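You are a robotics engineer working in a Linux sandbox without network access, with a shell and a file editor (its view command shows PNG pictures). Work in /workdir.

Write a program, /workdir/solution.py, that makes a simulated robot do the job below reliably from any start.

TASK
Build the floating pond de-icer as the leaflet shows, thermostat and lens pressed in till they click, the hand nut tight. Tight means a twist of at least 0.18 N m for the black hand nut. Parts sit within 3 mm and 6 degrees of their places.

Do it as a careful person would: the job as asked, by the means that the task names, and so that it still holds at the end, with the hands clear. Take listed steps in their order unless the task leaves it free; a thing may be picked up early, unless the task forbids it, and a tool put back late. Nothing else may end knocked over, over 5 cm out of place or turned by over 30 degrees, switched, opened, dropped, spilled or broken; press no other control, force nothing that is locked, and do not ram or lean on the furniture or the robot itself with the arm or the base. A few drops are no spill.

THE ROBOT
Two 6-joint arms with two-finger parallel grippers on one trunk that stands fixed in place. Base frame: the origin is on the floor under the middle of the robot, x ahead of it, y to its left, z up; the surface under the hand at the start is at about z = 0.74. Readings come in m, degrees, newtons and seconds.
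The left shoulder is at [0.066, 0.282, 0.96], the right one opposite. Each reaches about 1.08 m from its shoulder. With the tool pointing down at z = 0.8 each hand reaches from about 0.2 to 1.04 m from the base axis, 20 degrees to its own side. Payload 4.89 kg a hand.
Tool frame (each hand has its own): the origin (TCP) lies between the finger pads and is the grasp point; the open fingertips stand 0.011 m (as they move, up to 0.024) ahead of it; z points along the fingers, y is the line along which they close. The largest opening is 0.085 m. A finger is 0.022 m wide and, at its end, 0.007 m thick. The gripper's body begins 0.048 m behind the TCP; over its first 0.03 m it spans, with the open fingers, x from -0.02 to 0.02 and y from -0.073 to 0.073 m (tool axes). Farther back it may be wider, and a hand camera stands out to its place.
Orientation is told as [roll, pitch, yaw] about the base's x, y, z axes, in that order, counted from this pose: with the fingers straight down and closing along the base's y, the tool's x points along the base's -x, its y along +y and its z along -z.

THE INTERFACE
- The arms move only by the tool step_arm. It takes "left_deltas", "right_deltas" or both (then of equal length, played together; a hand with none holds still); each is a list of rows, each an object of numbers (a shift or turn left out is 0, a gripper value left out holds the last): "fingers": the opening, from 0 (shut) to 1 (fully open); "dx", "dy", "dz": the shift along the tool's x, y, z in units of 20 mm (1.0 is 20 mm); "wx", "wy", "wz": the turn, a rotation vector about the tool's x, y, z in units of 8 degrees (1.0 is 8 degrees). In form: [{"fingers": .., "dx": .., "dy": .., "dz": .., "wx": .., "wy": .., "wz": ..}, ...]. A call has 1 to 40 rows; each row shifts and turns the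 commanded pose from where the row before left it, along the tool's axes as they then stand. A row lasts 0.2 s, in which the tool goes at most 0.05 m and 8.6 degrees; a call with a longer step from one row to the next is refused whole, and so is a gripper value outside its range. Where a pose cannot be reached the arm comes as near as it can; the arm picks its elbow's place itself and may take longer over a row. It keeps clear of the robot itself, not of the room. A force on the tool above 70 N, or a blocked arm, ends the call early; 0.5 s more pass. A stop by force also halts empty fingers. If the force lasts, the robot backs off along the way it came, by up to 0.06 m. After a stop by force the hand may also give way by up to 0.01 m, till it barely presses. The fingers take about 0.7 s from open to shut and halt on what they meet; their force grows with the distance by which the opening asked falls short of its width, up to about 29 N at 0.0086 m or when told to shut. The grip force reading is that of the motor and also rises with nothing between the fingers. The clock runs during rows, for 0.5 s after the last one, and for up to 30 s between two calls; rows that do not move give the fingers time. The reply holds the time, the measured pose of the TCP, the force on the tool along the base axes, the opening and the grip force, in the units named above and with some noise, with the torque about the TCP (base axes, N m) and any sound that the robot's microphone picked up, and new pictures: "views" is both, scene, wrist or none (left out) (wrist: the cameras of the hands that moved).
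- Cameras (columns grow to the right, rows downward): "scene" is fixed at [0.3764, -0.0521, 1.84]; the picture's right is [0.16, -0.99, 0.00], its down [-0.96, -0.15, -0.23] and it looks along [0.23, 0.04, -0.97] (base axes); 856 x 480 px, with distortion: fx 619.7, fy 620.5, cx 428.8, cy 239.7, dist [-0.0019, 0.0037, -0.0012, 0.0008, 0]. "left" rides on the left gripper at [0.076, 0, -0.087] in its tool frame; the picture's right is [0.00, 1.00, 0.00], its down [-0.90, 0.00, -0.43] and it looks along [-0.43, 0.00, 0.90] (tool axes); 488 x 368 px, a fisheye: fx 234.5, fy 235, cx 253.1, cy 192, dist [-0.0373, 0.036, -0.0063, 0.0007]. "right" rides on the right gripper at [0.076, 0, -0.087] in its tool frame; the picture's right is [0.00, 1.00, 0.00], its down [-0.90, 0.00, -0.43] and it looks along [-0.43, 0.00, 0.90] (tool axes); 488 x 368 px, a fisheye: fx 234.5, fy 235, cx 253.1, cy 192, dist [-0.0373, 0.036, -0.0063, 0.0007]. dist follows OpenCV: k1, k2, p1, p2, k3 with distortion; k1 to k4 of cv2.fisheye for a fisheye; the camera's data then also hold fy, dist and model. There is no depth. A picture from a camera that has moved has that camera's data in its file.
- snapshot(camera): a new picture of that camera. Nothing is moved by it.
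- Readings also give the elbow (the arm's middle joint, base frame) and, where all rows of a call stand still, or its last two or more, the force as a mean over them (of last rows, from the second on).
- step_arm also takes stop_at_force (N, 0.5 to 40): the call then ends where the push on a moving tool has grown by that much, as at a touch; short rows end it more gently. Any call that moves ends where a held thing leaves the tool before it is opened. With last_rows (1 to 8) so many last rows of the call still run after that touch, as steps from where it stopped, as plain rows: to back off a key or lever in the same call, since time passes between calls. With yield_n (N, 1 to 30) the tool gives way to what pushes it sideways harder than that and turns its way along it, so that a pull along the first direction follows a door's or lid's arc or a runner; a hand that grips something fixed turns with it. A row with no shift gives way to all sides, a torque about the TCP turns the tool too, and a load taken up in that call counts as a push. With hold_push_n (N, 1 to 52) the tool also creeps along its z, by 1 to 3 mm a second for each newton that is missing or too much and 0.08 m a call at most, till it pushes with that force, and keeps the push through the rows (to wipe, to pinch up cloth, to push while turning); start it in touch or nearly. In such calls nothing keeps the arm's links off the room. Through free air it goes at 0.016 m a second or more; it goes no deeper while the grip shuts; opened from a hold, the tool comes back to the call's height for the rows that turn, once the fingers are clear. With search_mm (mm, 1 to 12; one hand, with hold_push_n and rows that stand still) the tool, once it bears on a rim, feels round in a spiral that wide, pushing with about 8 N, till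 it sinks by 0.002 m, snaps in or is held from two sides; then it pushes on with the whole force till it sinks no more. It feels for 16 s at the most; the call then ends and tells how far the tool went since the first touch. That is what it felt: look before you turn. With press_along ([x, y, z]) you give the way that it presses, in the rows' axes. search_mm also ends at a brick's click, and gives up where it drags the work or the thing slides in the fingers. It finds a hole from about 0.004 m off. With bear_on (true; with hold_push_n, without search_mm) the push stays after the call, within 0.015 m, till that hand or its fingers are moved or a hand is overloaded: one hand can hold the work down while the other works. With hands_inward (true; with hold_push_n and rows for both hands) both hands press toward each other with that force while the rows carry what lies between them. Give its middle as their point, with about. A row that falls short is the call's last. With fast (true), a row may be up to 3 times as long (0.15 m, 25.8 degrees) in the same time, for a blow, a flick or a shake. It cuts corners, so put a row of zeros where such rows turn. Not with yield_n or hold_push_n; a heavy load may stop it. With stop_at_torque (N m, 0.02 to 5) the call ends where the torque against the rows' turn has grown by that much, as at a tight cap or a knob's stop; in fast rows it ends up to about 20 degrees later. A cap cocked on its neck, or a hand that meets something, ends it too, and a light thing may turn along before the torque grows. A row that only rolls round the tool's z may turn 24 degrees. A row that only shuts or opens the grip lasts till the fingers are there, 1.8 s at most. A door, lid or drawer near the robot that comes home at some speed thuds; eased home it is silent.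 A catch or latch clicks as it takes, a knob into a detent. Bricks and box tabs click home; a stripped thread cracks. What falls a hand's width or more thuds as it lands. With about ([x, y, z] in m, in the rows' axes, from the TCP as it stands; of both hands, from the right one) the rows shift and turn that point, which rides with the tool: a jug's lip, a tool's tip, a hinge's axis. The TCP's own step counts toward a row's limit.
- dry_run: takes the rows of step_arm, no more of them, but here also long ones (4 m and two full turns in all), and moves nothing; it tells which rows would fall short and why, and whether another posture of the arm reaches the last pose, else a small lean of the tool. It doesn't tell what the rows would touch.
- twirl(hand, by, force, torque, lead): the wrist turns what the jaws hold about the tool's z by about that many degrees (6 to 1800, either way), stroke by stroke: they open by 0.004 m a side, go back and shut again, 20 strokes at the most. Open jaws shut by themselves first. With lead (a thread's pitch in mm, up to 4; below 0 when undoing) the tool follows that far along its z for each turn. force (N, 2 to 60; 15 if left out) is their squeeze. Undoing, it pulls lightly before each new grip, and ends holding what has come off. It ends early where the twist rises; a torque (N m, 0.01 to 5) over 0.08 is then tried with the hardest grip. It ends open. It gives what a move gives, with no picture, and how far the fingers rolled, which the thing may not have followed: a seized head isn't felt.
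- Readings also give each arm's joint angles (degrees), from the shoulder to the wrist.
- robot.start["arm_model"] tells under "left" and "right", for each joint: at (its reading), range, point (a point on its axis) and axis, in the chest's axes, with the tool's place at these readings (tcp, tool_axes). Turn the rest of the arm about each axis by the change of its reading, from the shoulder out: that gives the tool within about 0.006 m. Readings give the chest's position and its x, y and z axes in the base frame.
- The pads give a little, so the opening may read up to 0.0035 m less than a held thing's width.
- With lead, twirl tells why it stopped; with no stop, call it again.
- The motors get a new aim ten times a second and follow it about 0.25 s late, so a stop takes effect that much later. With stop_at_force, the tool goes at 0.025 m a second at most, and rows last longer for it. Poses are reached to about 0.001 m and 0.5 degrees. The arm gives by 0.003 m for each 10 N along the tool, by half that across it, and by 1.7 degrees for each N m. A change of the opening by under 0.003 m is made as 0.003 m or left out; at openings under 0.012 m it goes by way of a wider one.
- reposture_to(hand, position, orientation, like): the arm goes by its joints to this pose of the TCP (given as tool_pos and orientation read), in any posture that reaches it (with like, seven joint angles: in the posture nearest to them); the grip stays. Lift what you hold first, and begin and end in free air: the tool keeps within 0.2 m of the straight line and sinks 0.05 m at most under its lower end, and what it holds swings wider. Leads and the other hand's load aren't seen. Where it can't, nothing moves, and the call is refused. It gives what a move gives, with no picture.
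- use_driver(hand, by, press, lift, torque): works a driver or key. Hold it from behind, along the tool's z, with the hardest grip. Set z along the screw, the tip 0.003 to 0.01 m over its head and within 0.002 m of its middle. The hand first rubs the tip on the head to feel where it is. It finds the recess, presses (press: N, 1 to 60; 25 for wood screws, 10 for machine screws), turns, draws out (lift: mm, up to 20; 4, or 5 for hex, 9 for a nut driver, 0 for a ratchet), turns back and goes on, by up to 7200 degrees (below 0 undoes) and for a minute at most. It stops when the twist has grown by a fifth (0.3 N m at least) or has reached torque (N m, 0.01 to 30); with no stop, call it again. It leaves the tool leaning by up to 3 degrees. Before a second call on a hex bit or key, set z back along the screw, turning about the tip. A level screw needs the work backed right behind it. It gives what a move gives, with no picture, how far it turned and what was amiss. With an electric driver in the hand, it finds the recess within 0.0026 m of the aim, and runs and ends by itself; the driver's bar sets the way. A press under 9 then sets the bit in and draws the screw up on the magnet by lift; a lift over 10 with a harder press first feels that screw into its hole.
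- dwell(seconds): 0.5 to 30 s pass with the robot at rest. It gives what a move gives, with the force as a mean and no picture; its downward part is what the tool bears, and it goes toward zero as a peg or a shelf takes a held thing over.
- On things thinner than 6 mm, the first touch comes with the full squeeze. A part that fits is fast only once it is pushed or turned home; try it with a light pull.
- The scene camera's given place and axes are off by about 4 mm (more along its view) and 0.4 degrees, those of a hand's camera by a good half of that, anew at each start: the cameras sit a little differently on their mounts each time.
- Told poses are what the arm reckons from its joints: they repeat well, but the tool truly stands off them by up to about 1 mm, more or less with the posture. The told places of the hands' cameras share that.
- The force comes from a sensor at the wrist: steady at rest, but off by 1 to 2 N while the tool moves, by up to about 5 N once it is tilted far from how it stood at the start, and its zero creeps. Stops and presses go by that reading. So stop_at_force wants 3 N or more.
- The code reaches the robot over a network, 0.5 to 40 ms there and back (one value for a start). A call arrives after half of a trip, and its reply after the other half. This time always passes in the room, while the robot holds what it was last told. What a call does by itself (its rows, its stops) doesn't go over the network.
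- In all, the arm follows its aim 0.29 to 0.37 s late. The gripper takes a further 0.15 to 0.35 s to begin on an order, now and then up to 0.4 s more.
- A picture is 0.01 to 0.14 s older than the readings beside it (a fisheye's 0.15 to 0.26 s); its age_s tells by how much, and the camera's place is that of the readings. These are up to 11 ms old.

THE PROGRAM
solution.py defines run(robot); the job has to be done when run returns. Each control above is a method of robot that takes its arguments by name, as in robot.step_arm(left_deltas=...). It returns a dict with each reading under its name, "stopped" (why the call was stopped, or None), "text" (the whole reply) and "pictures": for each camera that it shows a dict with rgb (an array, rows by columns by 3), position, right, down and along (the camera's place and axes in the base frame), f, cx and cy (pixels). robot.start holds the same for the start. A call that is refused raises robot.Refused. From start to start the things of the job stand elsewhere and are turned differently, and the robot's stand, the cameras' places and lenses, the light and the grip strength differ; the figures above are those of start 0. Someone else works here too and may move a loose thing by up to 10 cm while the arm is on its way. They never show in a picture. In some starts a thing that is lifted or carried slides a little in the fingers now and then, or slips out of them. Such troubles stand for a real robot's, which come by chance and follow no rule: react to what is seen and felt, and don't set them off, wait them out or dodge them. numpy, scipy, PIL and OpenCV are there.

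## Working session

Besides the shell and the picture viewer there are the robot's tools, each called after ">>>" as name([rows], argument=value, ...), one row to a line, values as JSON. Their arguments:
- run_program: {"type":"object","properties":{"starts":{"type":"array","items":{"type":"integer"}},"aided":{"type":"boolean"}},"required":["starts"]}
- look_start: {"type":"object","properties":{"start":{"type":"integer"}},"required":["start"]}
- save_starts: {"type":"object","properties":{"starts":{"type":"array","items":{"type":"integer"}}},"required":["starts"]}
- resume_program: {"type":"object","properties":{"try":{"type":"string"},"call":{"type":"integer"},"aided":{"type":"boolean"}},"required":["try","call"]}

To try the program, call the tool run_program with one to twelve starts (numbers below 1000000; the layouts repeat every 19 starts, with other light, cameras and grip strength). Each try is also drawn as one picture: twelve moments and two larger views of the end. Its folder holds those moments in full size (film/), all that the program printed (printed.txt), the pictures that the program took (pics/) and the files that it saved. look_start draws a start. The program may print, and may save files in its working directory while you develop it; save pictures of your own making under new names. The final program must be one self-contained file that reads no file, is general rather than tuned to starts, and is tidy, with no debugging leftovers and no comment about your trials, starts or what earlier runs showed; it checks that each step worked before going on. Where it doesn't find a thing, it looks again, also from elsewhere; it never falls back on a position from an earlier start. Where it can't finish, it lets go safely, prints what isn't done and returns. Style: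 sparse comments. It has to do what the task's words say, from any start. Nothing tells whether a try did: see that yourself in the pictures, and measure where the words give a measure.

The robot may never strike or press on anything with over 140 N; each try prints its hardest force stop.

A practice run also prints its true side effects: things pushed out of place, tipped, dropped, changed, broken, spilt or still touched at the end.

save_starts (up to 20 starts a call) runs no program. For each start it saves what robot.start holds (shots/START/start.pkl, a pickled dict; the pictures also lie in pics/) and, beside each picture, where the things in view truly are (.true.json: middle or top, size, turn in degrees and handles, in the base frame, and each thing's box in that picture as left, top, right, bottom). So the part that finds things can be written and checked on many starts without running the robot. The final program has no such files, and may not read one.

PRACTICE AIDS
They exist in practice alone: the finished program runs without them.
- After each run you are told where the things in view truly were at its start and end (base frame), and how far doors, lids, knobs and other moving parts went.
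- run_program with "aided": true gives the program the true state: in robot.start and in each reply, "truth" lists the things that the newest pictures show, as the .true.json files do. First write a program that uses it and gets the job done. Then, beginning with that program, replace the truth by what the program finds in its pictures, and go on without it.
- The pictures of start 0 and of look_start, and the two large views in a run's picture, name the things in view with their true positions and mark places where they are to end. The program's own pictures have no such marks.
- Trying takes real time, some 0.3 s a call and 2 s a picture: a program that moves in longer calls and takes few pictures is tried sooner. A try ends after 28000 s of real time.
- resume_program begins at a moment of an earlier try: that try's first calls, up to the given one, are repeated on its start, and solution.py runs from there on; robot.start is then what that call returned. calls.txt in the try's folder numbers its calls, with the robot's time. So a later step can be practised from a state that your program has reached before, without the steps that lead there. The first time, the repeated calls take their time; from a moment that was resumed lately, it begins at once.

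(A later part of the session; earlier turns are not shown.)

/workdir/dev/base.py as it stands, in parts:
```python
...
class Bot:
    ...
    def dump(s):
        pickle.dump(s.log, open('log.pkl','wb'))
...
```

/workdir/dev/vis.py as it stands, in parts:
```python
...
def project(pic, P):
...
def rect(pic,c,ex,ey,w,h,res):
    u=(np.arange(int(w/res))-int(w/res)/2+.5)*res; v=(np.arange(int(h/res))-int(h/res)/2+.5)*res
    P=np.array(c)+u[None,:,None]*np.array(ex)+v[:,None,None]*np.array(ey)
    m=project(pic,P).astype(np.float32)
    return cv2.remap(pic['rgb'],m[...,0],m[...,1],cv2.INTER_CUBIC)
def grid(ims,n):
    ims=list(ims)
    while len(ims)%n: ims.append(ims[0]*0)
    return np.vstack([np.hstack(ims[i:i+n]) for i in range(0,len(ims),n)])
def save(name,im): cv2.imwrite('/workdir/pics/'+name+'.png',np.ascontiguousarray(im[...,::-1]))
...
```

View /workdir/pics/a.png

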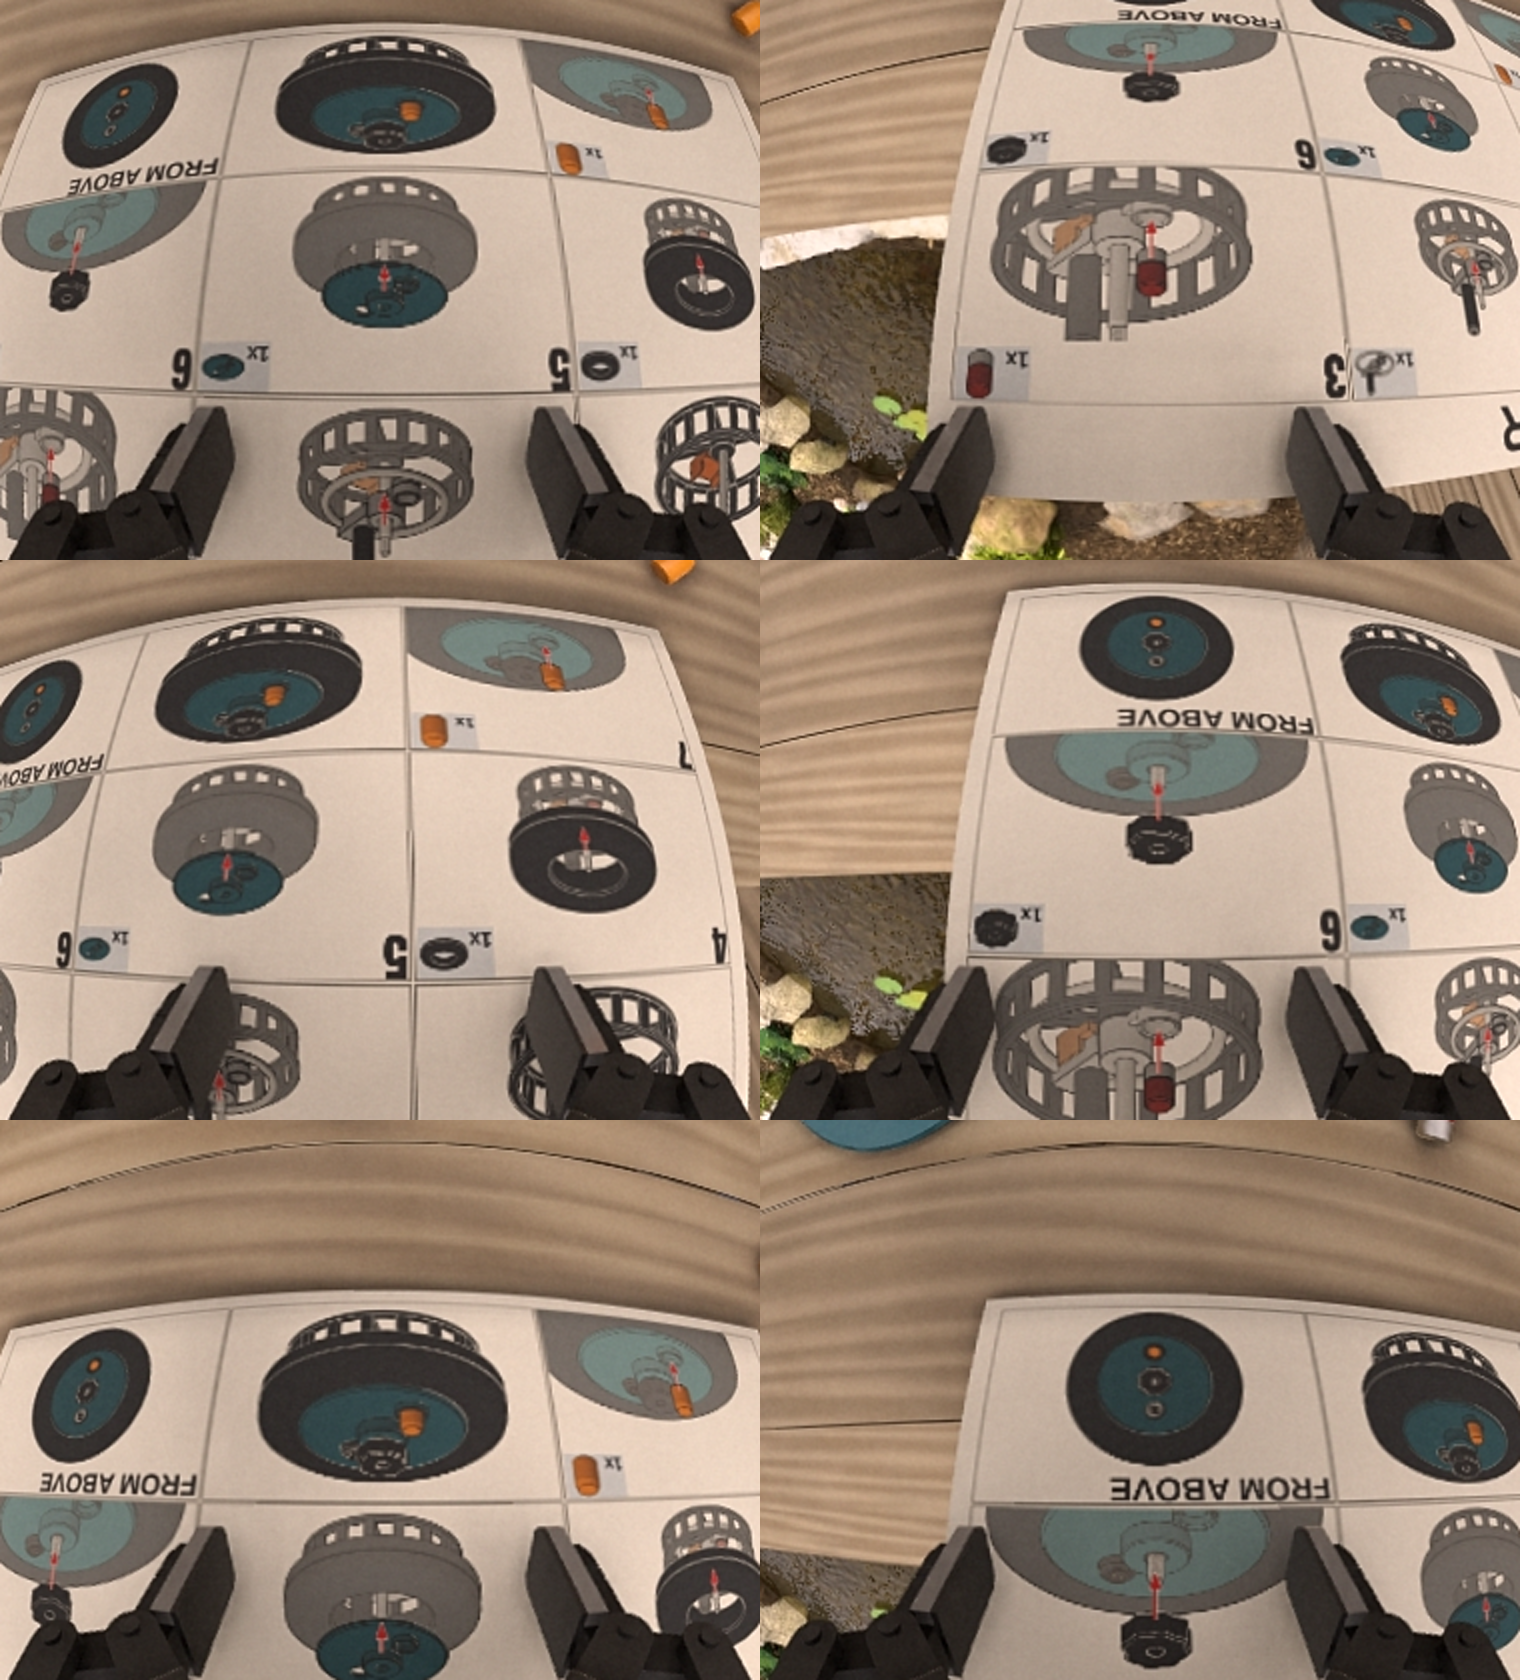

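```bash
cd /workdir; python3 -c "
import sys; sys.path.insert(0,'dev')
from vis import *
L=pickle.load(open('runs/003_start10/log.pkl','rb'))
def crop(i,r,s=400):
    n,c,pic,tr,_=L[i]
    t=[t for t in tr if t['name'].endswith(n)][0]
    u,v=project(pic,t['centre'])
    M=np.array([[-s/2/r,0,s/2+u*s/2/r],[0,-s/2/r,s/2+v*s/2/r]])
    return cv2.warpAffine(pic['rgb'],M,(s,s),flags=cv2.INTER_CUBIC)
save('a',grid([crop(i,85) for i in range(21,25)]+[crop(i,100) for i in range(25,29)]+[crop(i,90) for i in range(13,17)],4))
save('b',grid([crop(i,28,300) for i in range(9,13)]+[crop(i,28,300) for i in range(33,37)]+[crop(i,36,300) for i in range(17,21)]+[crop(i,110,300) for i in range(29,33)],4))
"
```

```text
(no output)
```

View /workdir/pics/a.png

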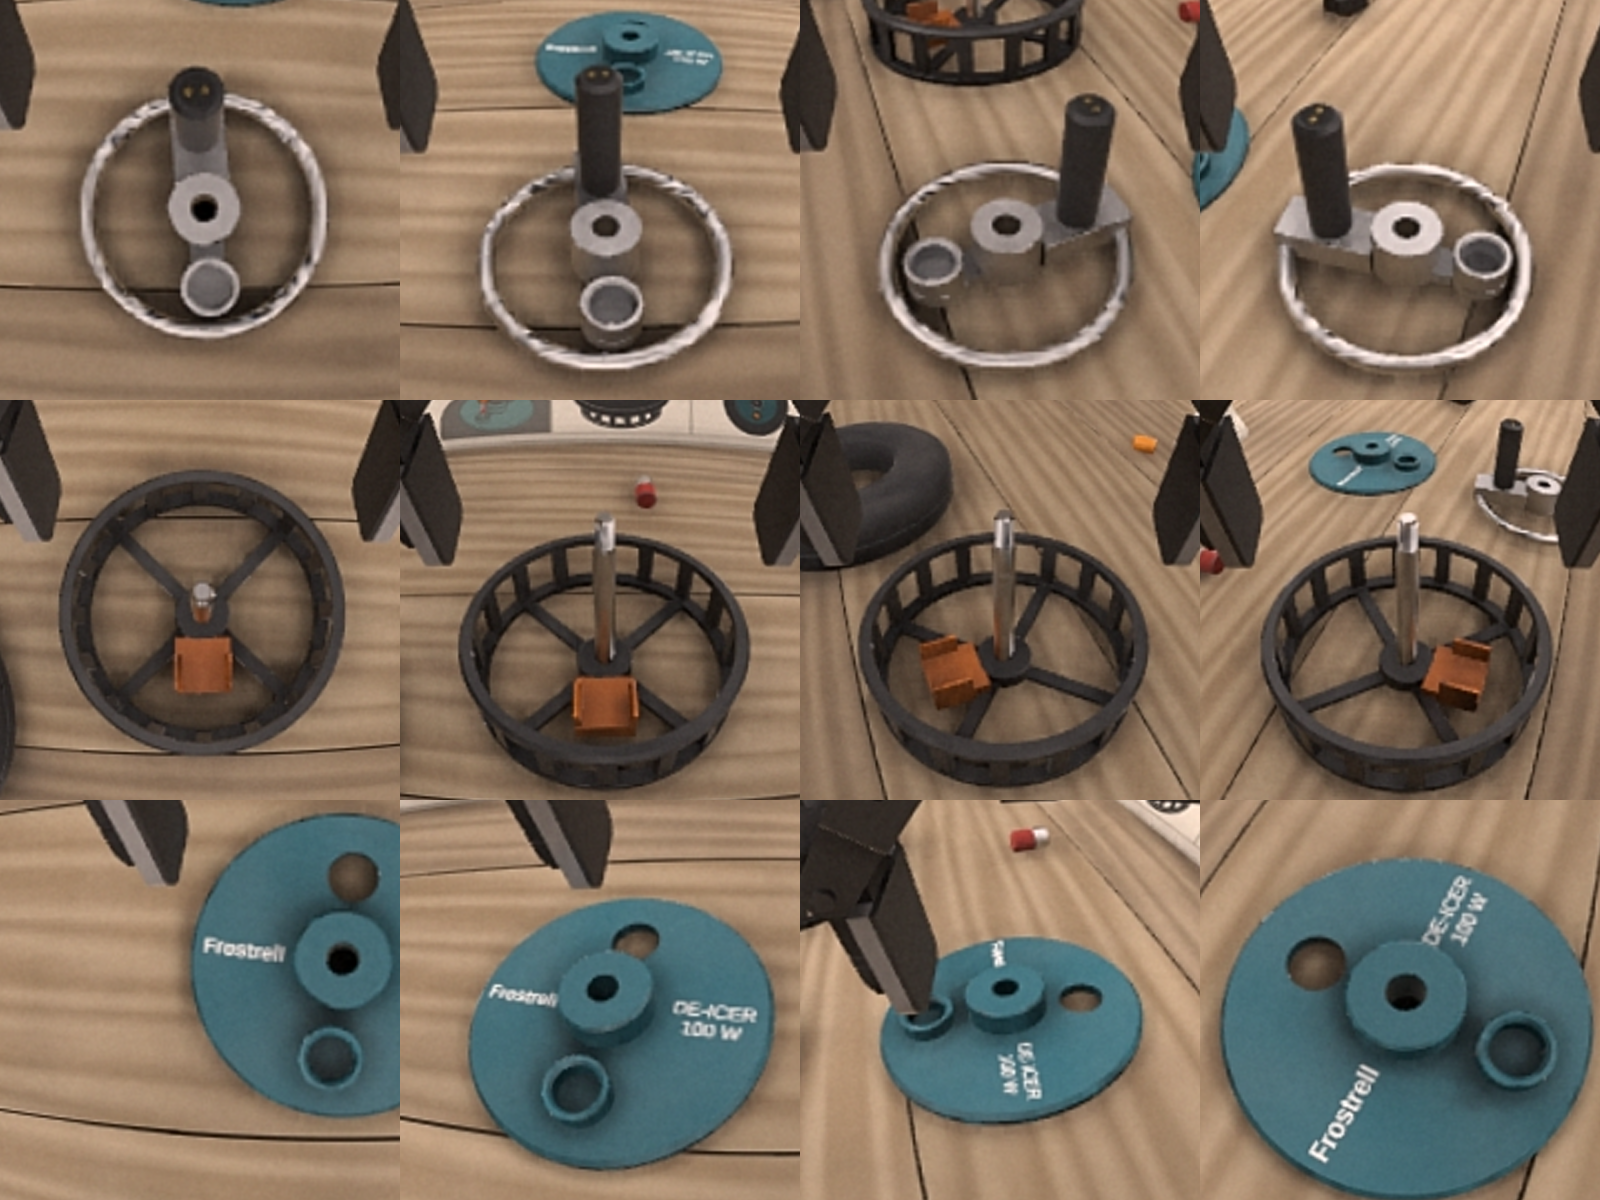

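View /workdir/pics/b.png

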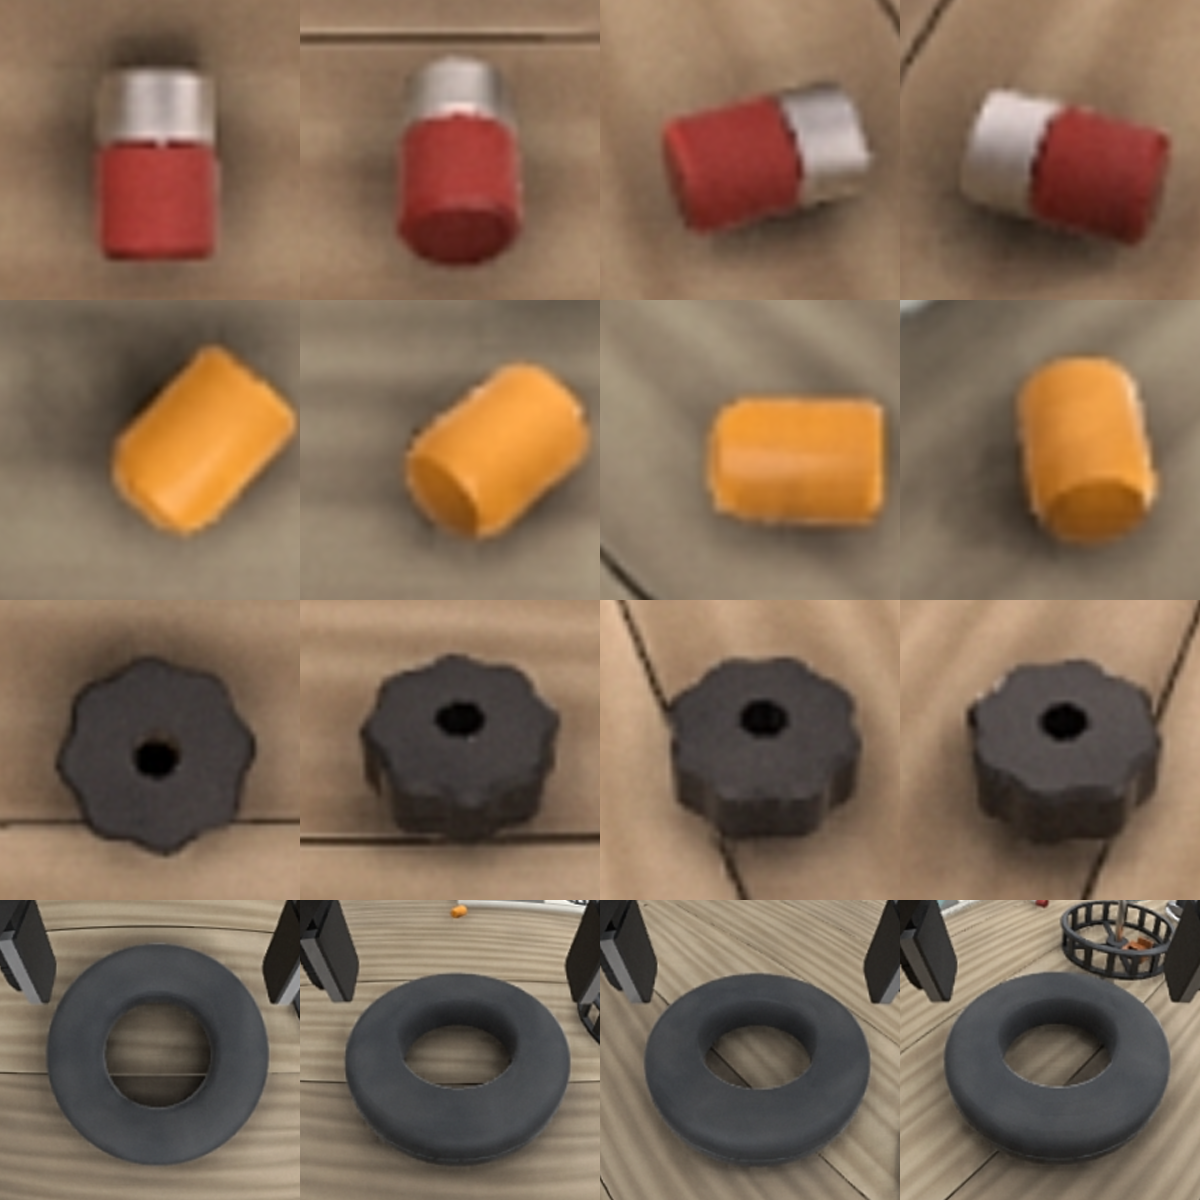

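```bash
cd /workdir; cat > dev/calib0.py <<'EOF'
import sys; sys.path.insert(0,'/workdir/dev')
from vis import *
from scipy.spatial.transform import Rotation as Rot
def corrected(pic,c):
    A=np.stack([pic['right'],pic['down'],pic['along']],1)
    u,s,vt=np.linalg.svd(A); A=u@vt
    q=dict(pic); q['position']=pic['position']+A@c[:3]
    B=A@Rot.from_rotvec(c[3:]).as_matrix()
    q['right'],q['down'],q['along']=B.T
    return q
def calib(groups,verbose=True):
    c=np.zeros(6)
    for it,(sig) in enumerate([3,3,3,2,2,2,1.2,1.2,1.2,1.2]):
        H=np.diag([1/.003**2]*3+[1/.005**2]*3); g=H@c
        for pics,cen in groups:
            res=0.001; n=300
            u=(np.arange(n)-n/2)*res
            P=np.stack(np.broadcast_arrays(cen[0]+u[None,:],cen[1]+u[:,None],0.74),-1)
            S=[]
            for p in pics:
                q=corrected(p,c); m=project(q,P).astype(np.float32)
                f=np.log(p['rgb'].astype(np.float32)+4)
                rb=f[...,0]-f[...,2]; med=np.median(rb[40:200]); lum=f.mean(2)
                ok=((np.abs(cv2.GaussianBlur(rb,(0,0),1.2)-med)<0.13)&(np.abs(cv2.GaussianBlur(lum,(0,0),2)-np.median(lum[40:200]))<0.4)).astype(np.uint8)
                ok=cv2.erode(ok,np.ones((7,7))); ok[225:]=0
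                I=cv2.remap(lum,m[...,0],m[...,1],cv2.INTER_LINEAR); M=cv2.remap(ok,m[...,0],m[...,1],cv2.INTER_NEAREST).astype(np.float32)
                G=lambda s:cv2.GaussianBlur(I*M,(0,0),s)/(cv2.GaussianBlur(M,(0,0),s)+1e-6)
                I=G(sig)-G(sig*3); M=cv2.erode(M,np.ones((7,7)))
                gy,gx=np.gradient(I,res)
                A=np.stack([q['right'],q['down'],q['along']],1)
                d=P-q['position']
                J=[]
                for k in range(6):
                    v=np.broadcast_to(A[:,k],d.shape) if k<3 else np.cross(A[:,k-3],d)
                    mv=v-d*(v[...,2]/d[...,2])[...,None]
                    J.append(-(gx*mv[...,0]+gy*mv[...,1]))
                S.append((I[::2,::2],M[::2,::2],np.stack(J,-1)[::2,::2]))
            for a in range(len(S)):
                for b in range(a):
                    m=(S[a][1]*S[b][1])>0
                    if m.sum()<200: continue
                    r=(S[a][0]-S[b][0])[m]; J=(S[a][2]-S[b][2])[m]
                    s=1.5*np.median(np.abs(r)); w=1/(1+(r/2/s)**2)/s**2/20
                    H+=J.T@(J*w[:,None]); g+=J.T@(r*w)
        c=c-np.linalg.solve(H,g)
        if verbose: print(sig,np.round(c[:3]*1000,2),np.round(np.degrees(c[3:]),3))
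    if verbose: print('sd',np.sqrt(np.diag(np.linalg.inv(H)))*np.array([1000]*3+[57]*3))
    return c
if __name__=='__main__':
    L=pickle.load(open('runs/003_start10/log.pkl','rb'))
    def grp(i):
        t=[t for t in L[i][3] if t['name'].endswith(L[i][0])][0]
        return [L[k][2] for k in range(i,i+4)],t['centre']
    for i in (9,13,17,21,25): 
        c=calib([grp(i)],False); print(np.round(c[:3]*1000,2),np.round(np.degrees(c[3:]),3))
    cr=calib([grp(i) for i in (9,13,17,21,25)])
    cl=calib([grp(i) for i in (29,33)])
    pickle.dump({'right':cr,'left':cl},open('dev/c10.pkl','wb'))
EOF
time python3 dev/calib0.py
```

```text
[ 1.76  0.6  -7.72] [-0.392  0.22   0.283]
[ 1.95  1.07 -3.39] [0.01  0.127 0.11 ]
[ 2.31  1.78 -5.23] [0.174 0.038 0.056]
[ 2.47  0.07 -5.29] [-0.422  0.008  0.196]
[ 2.5  -0.51 -5.48] [-0.462  0.071  0.206]
3 [ 0.95 -0.46 -0.9 ] [-0.283  0.149  0.031]
3 [ 1.26  0.03 -1.7 ] [-0.3    0.233  0.096]
3 [ 1.64  0.54 -2.22] [-0.196  0.19   0.081]
2 [ 1.77  0.75 -2.61] [-0.14   0.177  0.065]
2 [ 1.81  0.88 -2.99] [-0.108  0.175  0.056]
2 [ 1.82  0.95 -3.39] [-0.089  0.178  0.047]
1.2 [ 1.77  0.93 -3.69] [-0.102  0.192  0.046]
1.2 [ 1.74  0.92 -3.99] [-0.112  0.201  0.046]
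1.2 [ 1.72  0.92 -4.28] [-0.117  0.208  0.044]
1.2 [ 1.71  0.92 -4.57] [-0.121  0.214  0.041]
sd [0.03436254 0.03634313 0.04328939 0.00964076 0.00920326 0.01010166]
3 [ 3.96  0.38 -0.5 ] [-0.027 -0.254 -0.103]
3 [ 4.37  0.09 -1.12] [-0.237 -0.037  0.094]
3 [ 4.23 -0.39 -1.06] [-0.373  0.084  0.095]
2 [ 4.37 -0.68 -1.12] [-0.48   0.096  0.082]
2 [ 4.64 -0.72 -1.14] [-0.528  0.059  0.076]
2 [ 4.82 -0.69 -1.09] [-0.544  0.027  0.084]
1.2 [ 4.83 -0.62 -1.26] [-0.546  0.034  0.093]
1.2 [ 4.84 -0.57 -1.4 ] [-0.546  0.035  0.102]
1.2 [ 4.85 -0.53 -1.53] [-0.544  0.033  0.113]
1.2 [ 4.87 -0.5  -1.64] [-0.543  0.03   0.124]
sd [0.04593551 0.05098342 0.07337241 0.01238011 0.01245799 0.01302632]
real	0m8.930s
user	0m8.468s
sys	0m0.564s
```

```bash
cd /workdir; sed -i 's/\[3,3,3,2,2,2,1.2,1.2,1.2,1.2\]/[3]*6+[2]*24/' dev/calib0.py; sed -i 's/    for i in (9,13,17,21,25): /    for i in ():/' dev/calib0.py; python3 dev/calib0.py | awk 'NR%5==0'
cat > dev/hough.py <<'EOF'
from calib0 import *
L=pickle.load(open('runs/003_start10/log.pkl','rb')); C=pickle.load(open('dev/c10.pkl','rb'))
PIC=[corrected(l[2],C[l[1]]) for l in L]
def tr(i): return [t for t in L[i][3] if t['name'].endswith(L[i][0])][0]
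if __name__=='__main__':
    ims=[]
    for i,hs in ((21,(0.004,0.015,0.022,0.07)),(25,(0.005,0.02,0.038,0.1)),(16,(0.0,0.005,0.011,0.017))):
        t=tr(i); a=np.radians(t['yaw']); ex=np.array([np.cos(a),np.sin(a),0]); ey=np.array([np.sin(a),-np.cos(a),0])
        for h in hs:
            acc=0
            for k in range(i//4*4+1 if i!=16 else 13,(i//4*4+5) if i!=16 else 17):
                acc=acc+rect(PIC[k],t['centre'][:2]+[0.74+h],ex,ey,0.16,0.16,0.0004).astype(float)/4
            im=np.clip(255*(acc/255)**0.7,0,255).astype(np.uint8)
            for g in range(0,400,25): im[g,::4]=(0,255,0) ; im[::4,g]=(0,255,0)
            ims.append(im)
    save('a',grid(ims,4))
EOF
python3 dev/hough.py
```

```text
3 [ 1.83  0.94 -3.17] [-0.094  0.174  0.046]
2 [ 1.78  1.12 -5.19] [-0.058  0.198  0.016]
2 [ 1.75  1.22 -6.95] [-0.049  0.215 -0.003]
2 [ 1.72  1.28 -8.51] [-0.051  0.228 -0.021]
2 [ 1.68  1.33 -9.96] [-0.055  0.244 -0.045]
2 [  1.65   1.38 -11.3 ] [-0.062  0.257 -0.062]
3 [ 4.45 -0.62 -0.91] [-0.459  0.075  0.09 ]
2 [ 4.99 -0.74 -0.21] [-0.574 -0.016  0.146]
2 [ 5.05 -0.77  0.18] [-0.588 -0.035  0.2  ]
2 [ 5.07 -0.8   0.52] [-0.595 -0.044  0.227]
2 [ 5.08 -0.83  0.86] [-0.599 -0.048  0.234]
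2 [ 5.08 -0.86  1.05] [-0.605 -0.048  0.23 ]
```

View /workdir/pics/a.png

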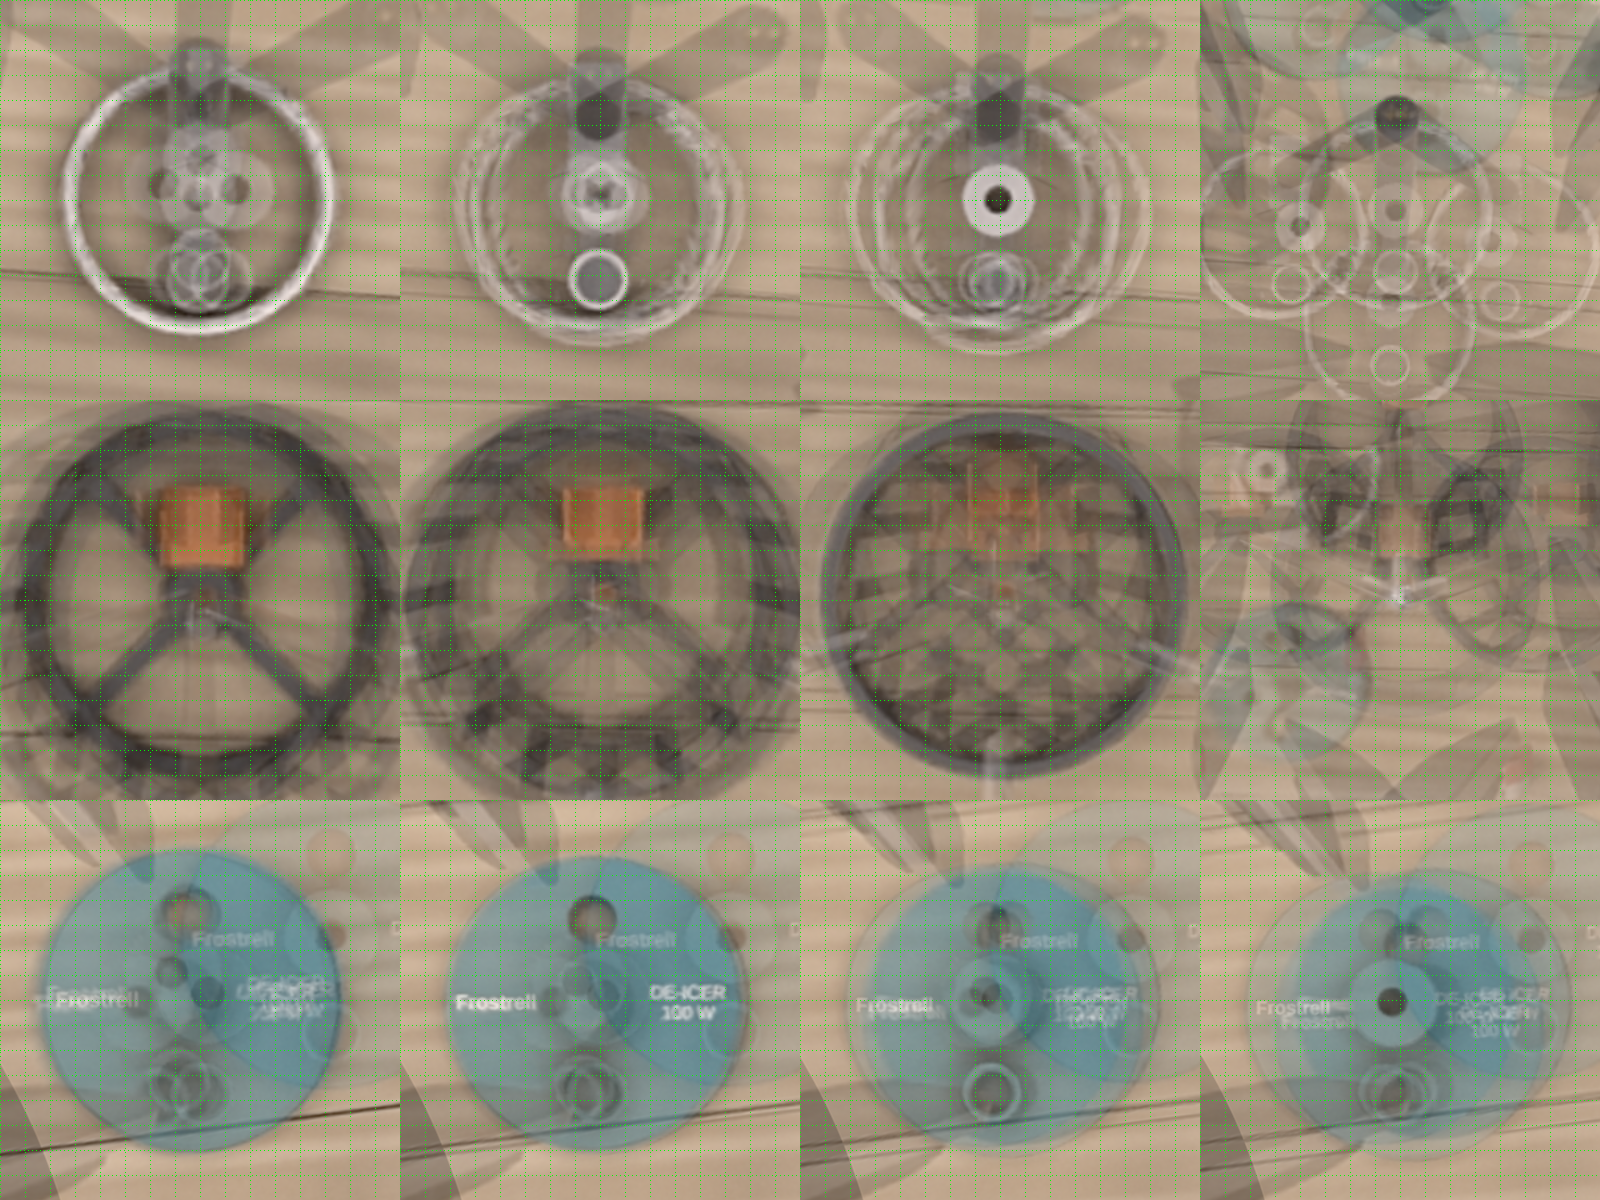

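```bash
cd /workdir; cat > dev/dims.py <<'EOF'
import sys; sys.path.insert(0,'/workdir/dev')
from vis import *
from calib0 import corrected
from scipy.spatial.transform import Rotation as Rot
from scipy.optimize import least_squares
from scipy.ndimage import map_coordinates
L=pickle.load(open('runs/003_start10/log.pkl','rb'))
def circle(cx,cy,z,r,n):
    a=(np.arange(n)+.5)*2*np.pi/n
    return np.stack([cx+r*np.cos(a),cy+r*np.sin(a),z+0*a],1),np.stack([-np.sin(a),np.cos(a),0*a],1)
def line(p,q,n):
    p=np.array(p,float);q=np.array(q,float); t=(np.arange(n)+1)/(n+1)
    return p+t[:,None]*(q-p),np.tile((q-p)/np.linalg.norm(q-p),(n,1))
def sides(eye,cx,cy,r,z0,z1,n):
    d=eye[:2]-(cx,cy); D=np.hypot(*d); a=np.arctan2(d[1],d[0]); b=np.arccos(min(1,r/D))
    return [line((cx+r*np.cos(a+s*b),cy+r*np.sin(a+s*b),z0),(cx+r*np.cos(a+s*b),cy+r*np.sin(a+s*b),z1),n) for s in(1,-1)]
def rounded(eye,r0,r1,z0,z1,rad,n):
    out=[]
    a=(np.arange(n)+.5)*2*np.pi/n; er=np.stack([np.cos(a),np.sin(a),0*a],1)
    for s in (1,-1):
        P=er*(r1 if s>0 else r0)+[0,0,(z0+z1)/2]
        for _ in range(3):
            v=eye-P; vr=(v*er).sum(1); nr,nz=s*v[:,2],-s*vr; h=np.hypot(nr,nz); nr,nz=nr/h,nz/h
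            P=er*((r1-rad if s>0 else r0+rad)+rad*nr)[:,None]; P[:,2]=np.where(nz>0,z1-rad,z0+rad)+rad*nz
        out.append((P,np.stack([-np.sin(a),np.cos(a),0*a],1)))
    return out
D0=dict(
 element=dict(ri=47,ro=55.5,rz0=-1,rz1=7,hr=13.5,hz=22,br=5.5,cx=-31,co=11.5,ci=8.7,cz=16,px=32,pr=8.5,pz=69,by=11,bz=16,bx=56),
 guard=dict(ro=73,ri=66,z=38,zb=33,sr=5,sz=100,cx0=13,cx1=44,cy=15.5,cz=18,czb=7,ccx=20,hr=14,hz=8,sw=3.5,spz=4,bri=60,bz=5),
 cover=dict(r=58,t=4,hr=17,hz=17,br=5.5,px=32,pr=9.5,sx=-36,so=11,si=8.5,sz=11),
 nut=dict(r=16,a=1,z=19,br=4,zb=5),
 float=dict(r0=42,r1=88,z0=0,z1=38,rad=15),
 thermostat=dict(r=8,l=25,m=10), lens=dict(r=8,l=22))
def model(name,d,eye):
    d={k:v/1000 for k,v in d.items()}; g=type('o',(),d); E=[];S=[]
    if name=='element':
        E+=rounded(eye,g.ri,g.ro,g.rz0,g.rz1,min(g.ro-g.ri,g.rz1-g.rz0)/2,90)
        E+=[circle(0,0,g.hz,g.hr,30),circle(0,0,g.hz,g.br,16),circle(g.cx,0,g.cz,g.co,24),circle(g.cx,0,g.cz,g.ci,20),circle(g.px,0,g.pz,g.pr,20),circle(g.px,0,g.bz,g.pr,20)]
        E+=sides(eye,g.px,0,g.pr,g.bz,g.pz,15)+sides(eye,0,0,g.hr,0.004,g.hz,4)
        E+=[line((.015,s*g.by,g.bz),(g.bx,s*g.by,g.bz),12) for s in(1,-1)]+[line((g.bx,-g.by,g.bz),(g.bx,g.by,g.bz),6)]
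        S=[(0,0,g.br,g.hr,0,g.hz),(g.cx,0,g.ci,g.co,0,g.cz),(g.px,0,0,g.pr,0,g.pz),((.012,-g.by,0),(g.bx,g.by,g.bz)),((g.cx,-.006,0),(0,.006,.008))]
    if name=='guard':
        E+=[circle(0,0,g.z,g.ro,120),circle(0,0,g.z,g.ri,120),circle(0,0,g.zb,g.ri,120),circle(0,0,0,g.ro,120),circle(0,0,g.hz,g.hr,20),circle(0,0,g.bz,g.bri,100)]
        E+=sides(eye,0,0,g.sr,.02,.085,15)
        E+=[line((g.ccx,s*g.cy,g.cz),(g.cx1,s*g.cy,g.cz),8) for s in(1,-1)]+[line((g.cx0,-g.cy,g.czb),(g.cx0,g.cy,g.czb),10),line((g.cx1,-g.cy+.004,g.czb),(g.cx1,g.cy-.004,g.czb),10)]
        for a in np.radians([45,135,225,315]):
            u=np.array([np.cos(a),np.sin(a),0]);v=np.array([-u[1],u[0],0])
            for s in(1,-1):
                z=0 if (eye@v)*s>g.sw else g.spz
                E.append(line(u*.02+s*v*g.sw+(0,0,z),u*.057+s*v*g.sw+(0,0,z),10))
        S=[(0,0,g.ri,g.ro,0,g.z),(0,0,0,g.sr,0,g.sz),((g.cx0,-g.cy,0),(g.cx1,g.cy,g.czb)),((g.ccx,g.cy-.003,0),(g.cx1,g.cy,g.cz)),((g.ccx,-g.cy,0),(g.cx1,-g.cy+.003,g.cz))]
    if name=='cover':
        E+=[circle(0,0,g.t,g.r,100),circle(0,0,0,g.r,100),circle(0,0,g.hz,g.hr,36),circle(0,0,g.hz,g.br,16),circle(g.px,0,g.t,g.pr,24),circle(g.sx,0,g.sz,g.so,24),circle(g.sx,0,g.sz,g.si,20)]
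        S=[(0,0,0,g.r,0,g.t),(0,0,g.br,g.hr,0,g.hz),(g.sx,0,g.si,g.so,0,g.sz)]
    if name=='nut':
        for z in (g.z,g.zb):
            a=(np.arange(64)+.5)*2*np.pi/64; f=lambda a:np.stack([(g.r+g.a*np.cos(8*a))*np.cos(a),(g.r+g.a*np.cos(8*a))*np.sin(a),z+0*a],1)
            T=f(a+.01)-f(a-.01); E.append((f(a),T/np.linalg.norm(T,axis=1)[:,None]))
        E.append(circle(0,0,g.z,g.br,16)); S=[(0,0,g.br,g.r-g.a,g.zb,g.z)]
    if name=='float':
        E+=rounded(eye,g.r0,g.r1,g.z0,g.z1,g.rad,120); S=[(0,0,g.r0+.005,g.r1-.005,.005,g.z1-.005)]
    return np.vstack([e[0] for e in E]),np.vstack([e[1] for e in E]),S
def visible(P,S,eye):
    u=eye-P; u/=np.linalg.norm(u,axis=1)[:,None]
    Q=P[:,None]+u[:,None]*np.r_[np.arange(1,12,1.),np.arange(12,120,2.5)][None,:,None]/1000
    hid=np.zeros(len(P),bool); e=.0002
    for s in S:
        if len(s)==2: hid|=((Q>np.array(s[0])+e)&(Q<np.array(s[1])-e)).all(-1).any(1)
        else:
            r=np.hypot(Q[...,0]-s[0],Q[...,1]-s[1]); hid|=((r>s[2]+e*(s[2]>0))&(r<s[3]-e)&(Q[...,2]>s[4]+e)&(Q[...,2]<s[5]-e)).any(1)
    return ~hid
def feat(rgb):
    f=np.sqrt(rgb.astype(np.float32)); m=f.mean(2,keepdims=True); return m+(f-m)*2
def measure(F,uv,n,w):
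    t=np.arange(-w-1,w+1.01,.5); q=(uv[:,None]+n[:,None]*t[None,:,None]).astype(np.float32)
    tg=np.stack([-n[:,1],n[:,0]],1)[:,None].astype(np.float32)
    v=sum(cv2.remap(F,(q+k*tg)[...,0],(q+k*tg)[...,1],cv2.INTER_CUBIC) for k in(-1,0,1))/3
    g=np.linalg.norm(v[:,2:]-v[:,:-2],axis=2); t=t[1:-1]
    pk=(g[:,1:-1]>=g[:,:-2])&(g[:,1:-1]>g[:,2:]); sc=g[:,1:-1]*pk*np.exp(-.5*(t[1:-1]/w*1.3)**2)
    i=sc.argmax(1)+1; r=np.arange(len(i)); a,b,c=g[r,i-1],g[r,i],g[r,i+1]
    off=t[i]+.25*(a-c)/np.minimum(a-2*b+c,-1e-6)
    return off,b*(sc.max(1)>0)
def run(hand,obs,fixed,c0):
    names=list(obs); D={n:dict(D0[n]) for n in names}
    keys=[(n,k) for n in names for k in D[n] if (n,k) not in fixed]
    x=list(c0)
    for n in names:
        t=[t for t in L[obs[n][-1]][3] if t['name'].endswith(n)][0]; x+=[t['centre'][0]*1000,t['centre'][1]*1000,t['yaw']+90]
    x=np.array(x+[D[n][k] for n,k in keys],float); x0=x.copy(); np_=6+3*len(names)
    def proj(x,n,i):
        j=6+3*names.index(n); d=dict(D[n]); d.update({k:x[np_+m] for m,(nn,k) in enumerate(keys) if nn==n})
        pic=corrected(L[i][2],np.r_[x[:3]/1000,np.radians(x[3:6])]); R=Rot.from_euler('z',x[j+2],degrees=True).as_matrix(); o=np.array([x[j]/1000,x[j+1]/1000,.74])
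        eye=R.T@(pic['position']-o); P,T,S=model(n,d,eye)
        return pic,P@R.T+o,T@R.T,(P,S,eye)
    F={i:feat(L[i][2]['rgb']) for n in names for i in obs[n]}
    for w in (4,3,3,2,2,1.5,1.5,1.5):
        M=[]
        for n in names:
            for i in obs[n]:
                pic,P,T,v=proj(x,n,i); uv=project(pic,P); t=project(pic,P+T*1e-4)-uv; t/=np.linalg.norm(t,axis=1)[:,None]; nn=np.stack([-t[:,1],t[:,0]],1)
                off,s=measure(F[i],uv,nn,w); ok=visible(*v)&(s>.5)&~((uv[:,1]>222)&(np.abs(uv[:,0]-253)>70))
                M.append((n,i,ok,uv+nn*off[:,None],nn,np.minimum(s,2)/2))
        def res(x):
            out=[(x-x0)*np.r_[[.2]*3,[2]*3,[0]*(np_-6),[.5]*len(keys)]]
            for n,i,ok,m,nn,s in M:
                pic,P,T,v=proj(x,n,i); out.append((((project(pic,P)-m)*nn).sum(1)*s)[ok])
            return np.concatenate(out)
        r=least_squares(res,x,loss='cauchy',f_scale=.3*w/1.5,max_nfev=5); x=r.x
        print(w,np.round(x[:6],2),np.median(np.abs(r.fun)))
    for j,n in enumerate(names): print(n,np.round(x[6+3*j:9+3*j],1),np.round(x0[6+3*j:9+3*j],1),{k:round(float(x[np_+m]),1) for m,(nn,k) in enumerate(keys) if nn==n})
    ims=[]
    for n,i,ok,m,nn,s in M:
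        pic,P,T,v=proj(x,n,i); uv=project(pic,P); c=(uv.max(0)+uv.min(0))/2; k=380/(uv.max(0)-uv.min(0)).max()
        im=cv2.warpAffine(pic['rgb'],np.array([[k,0,200-k*c[0]],[0,k,200-k*c[1]]]),(400,400),flags=cv2.INTER_CUBIC)
        im=(255*(im/255)**.7).astype(np.uint8)
        for p in ((uv-c)*k+200)[visible(*v)]: cv2.circle(im,(int(round(p[0])),int(round(p[1]))),1,(0,255,0),-1)
        ims.append(im)
    return ims,x
if __name__=='__main__':
    ims,x=run('right',dict(element=[21,22,23,24],guard=[25,26,27,28],cover=[13,14,15,16],nut=[17,18,19,20]),{('guard','ro'),('cover','r'),('guard','sz'),('guard','ccx')},[1.8,1,-3,-.1,.2,0])
    save('a',grid(ims,4))
    ims,x=run('left',dict(float=[29,30,31,32]),{('float','r1'),('float','z1')},[4.8,-.6,-1,-.55,0,.1])
    save('b',grid(ims,4))
EOF
time python3 dev/dims.py
```

```text
4 [ 1.57  0.78 -6.42 -0.24  0.26  0.36] 0.5366751847534501
3 [ 1.56  1.19 -6.52 -0.15  0.27  0.14] 0.37902470921379056
3 [ 1.41  1.4  -6.21 -0.1   0.31  0.06] 0.37445646555857015
2 [ 1.31  1.37 -6.01 -0.11  0.34  0.01] 0.34587983485567997
2 [ 1.23  1.38 -5.93 -0.1   0.36 -0.03] 0.34929313867875506
1.5 [ 1.2   1.38 -5.88 -0.11  0.37 -0.02] 0.3220681114921918
1.5 [ 1.15  1.39 -5.88 -0.11  0.38 -0.03] 0.32218174201693295
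1.5 [ 1.16  1.4  -5.88 -0.11  0.38 -0.03] 0.3209531299218527
element [ 544.9 -172.3    4.2] [ 545. -173.    4.] {'ri': 47.5, 'ro': 52.4, 'rz0': 5.2, 'rz1': 6.9, 'hr': 13.9, 'hz': 22.4, 'br': 5.1, 'cx': -31.0, 'co': 11.6, 'ci': 9.0, 'cz': 16.0, 'px': 32.2, 'pr': 8.6, 'pz': 68.6, 'by': 11.1, 'bz': 14.7, 'bx': 53.9}
guard [592.2  17.3 181. ] [593.  16. 181.] {'ri': 65.4, 'z': 35.4, 'zb': 33.7, 'sr': 5.2, 'cx0': 13.5, 'cx1': 43.1, 'cy': 14.3, 'cz': 17.6, 'czb': 11.5, 'hr': 14.8, 'hz': 9.5, 'sw': 3.5, 'spz': 4.7, 'bri': 64.1, 'bz': 1.1}
cover [ 698.9 -187.5   -7.1] [ 699. -189.   -7.] {'t': 3.6, 'hr': 17.2, 'hz': 16.6, 'br': 5.5, 'px': 33.0, 'pr': 9.7, 'sx': -35.0, 'so': 11.4, 'si': 8.2, 'sz': 11.2}
nut [ 661.  -366.5  -16.4] [ 661. -367.  -16.] {'r': 16.2, 'a': -0.7, 'z': 17.9, 'br': 2.9, 'zb': 7.2}
4 [ 4.8  -0.6  -1.   -0.55  0.    0.1 ] 0.6608216166496323
3 [ 4.8  -0.6  -1.   -0.55  0.    0.1 ] 0.6217336773803703
3 [ 4.8  -0.6  -1.   -0.55  0.    0.1 ] 0.6217336773803703
2 [ 4.8  -0.6  -1.   -0.55  0.    0.1 ] 0.5402451928184542
2 [ 4.8  -0.6  -1.   -0.55  0.    0.1 ] 0.5402451928184542
1.5 [ 4.8  -0.6  -1.   -0.55  0.    0.1 ] 0.4393307976424721
1.5 [ 4.8  -0.6  -1.   -0.55  0.    0.1 ] 0.4393307976424721
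1.5 [ 4.8  -0.6  -1.   -0.55  0.    0.1 ] 0.4393307976424721
float [529. 214.   7.] [529. 214.   7.] {'r0': 42.0, 'z0': 0.0, 'rad': 15.0}
real	0m16.731s
user	0m20.171s
sys	0m0.270s
```

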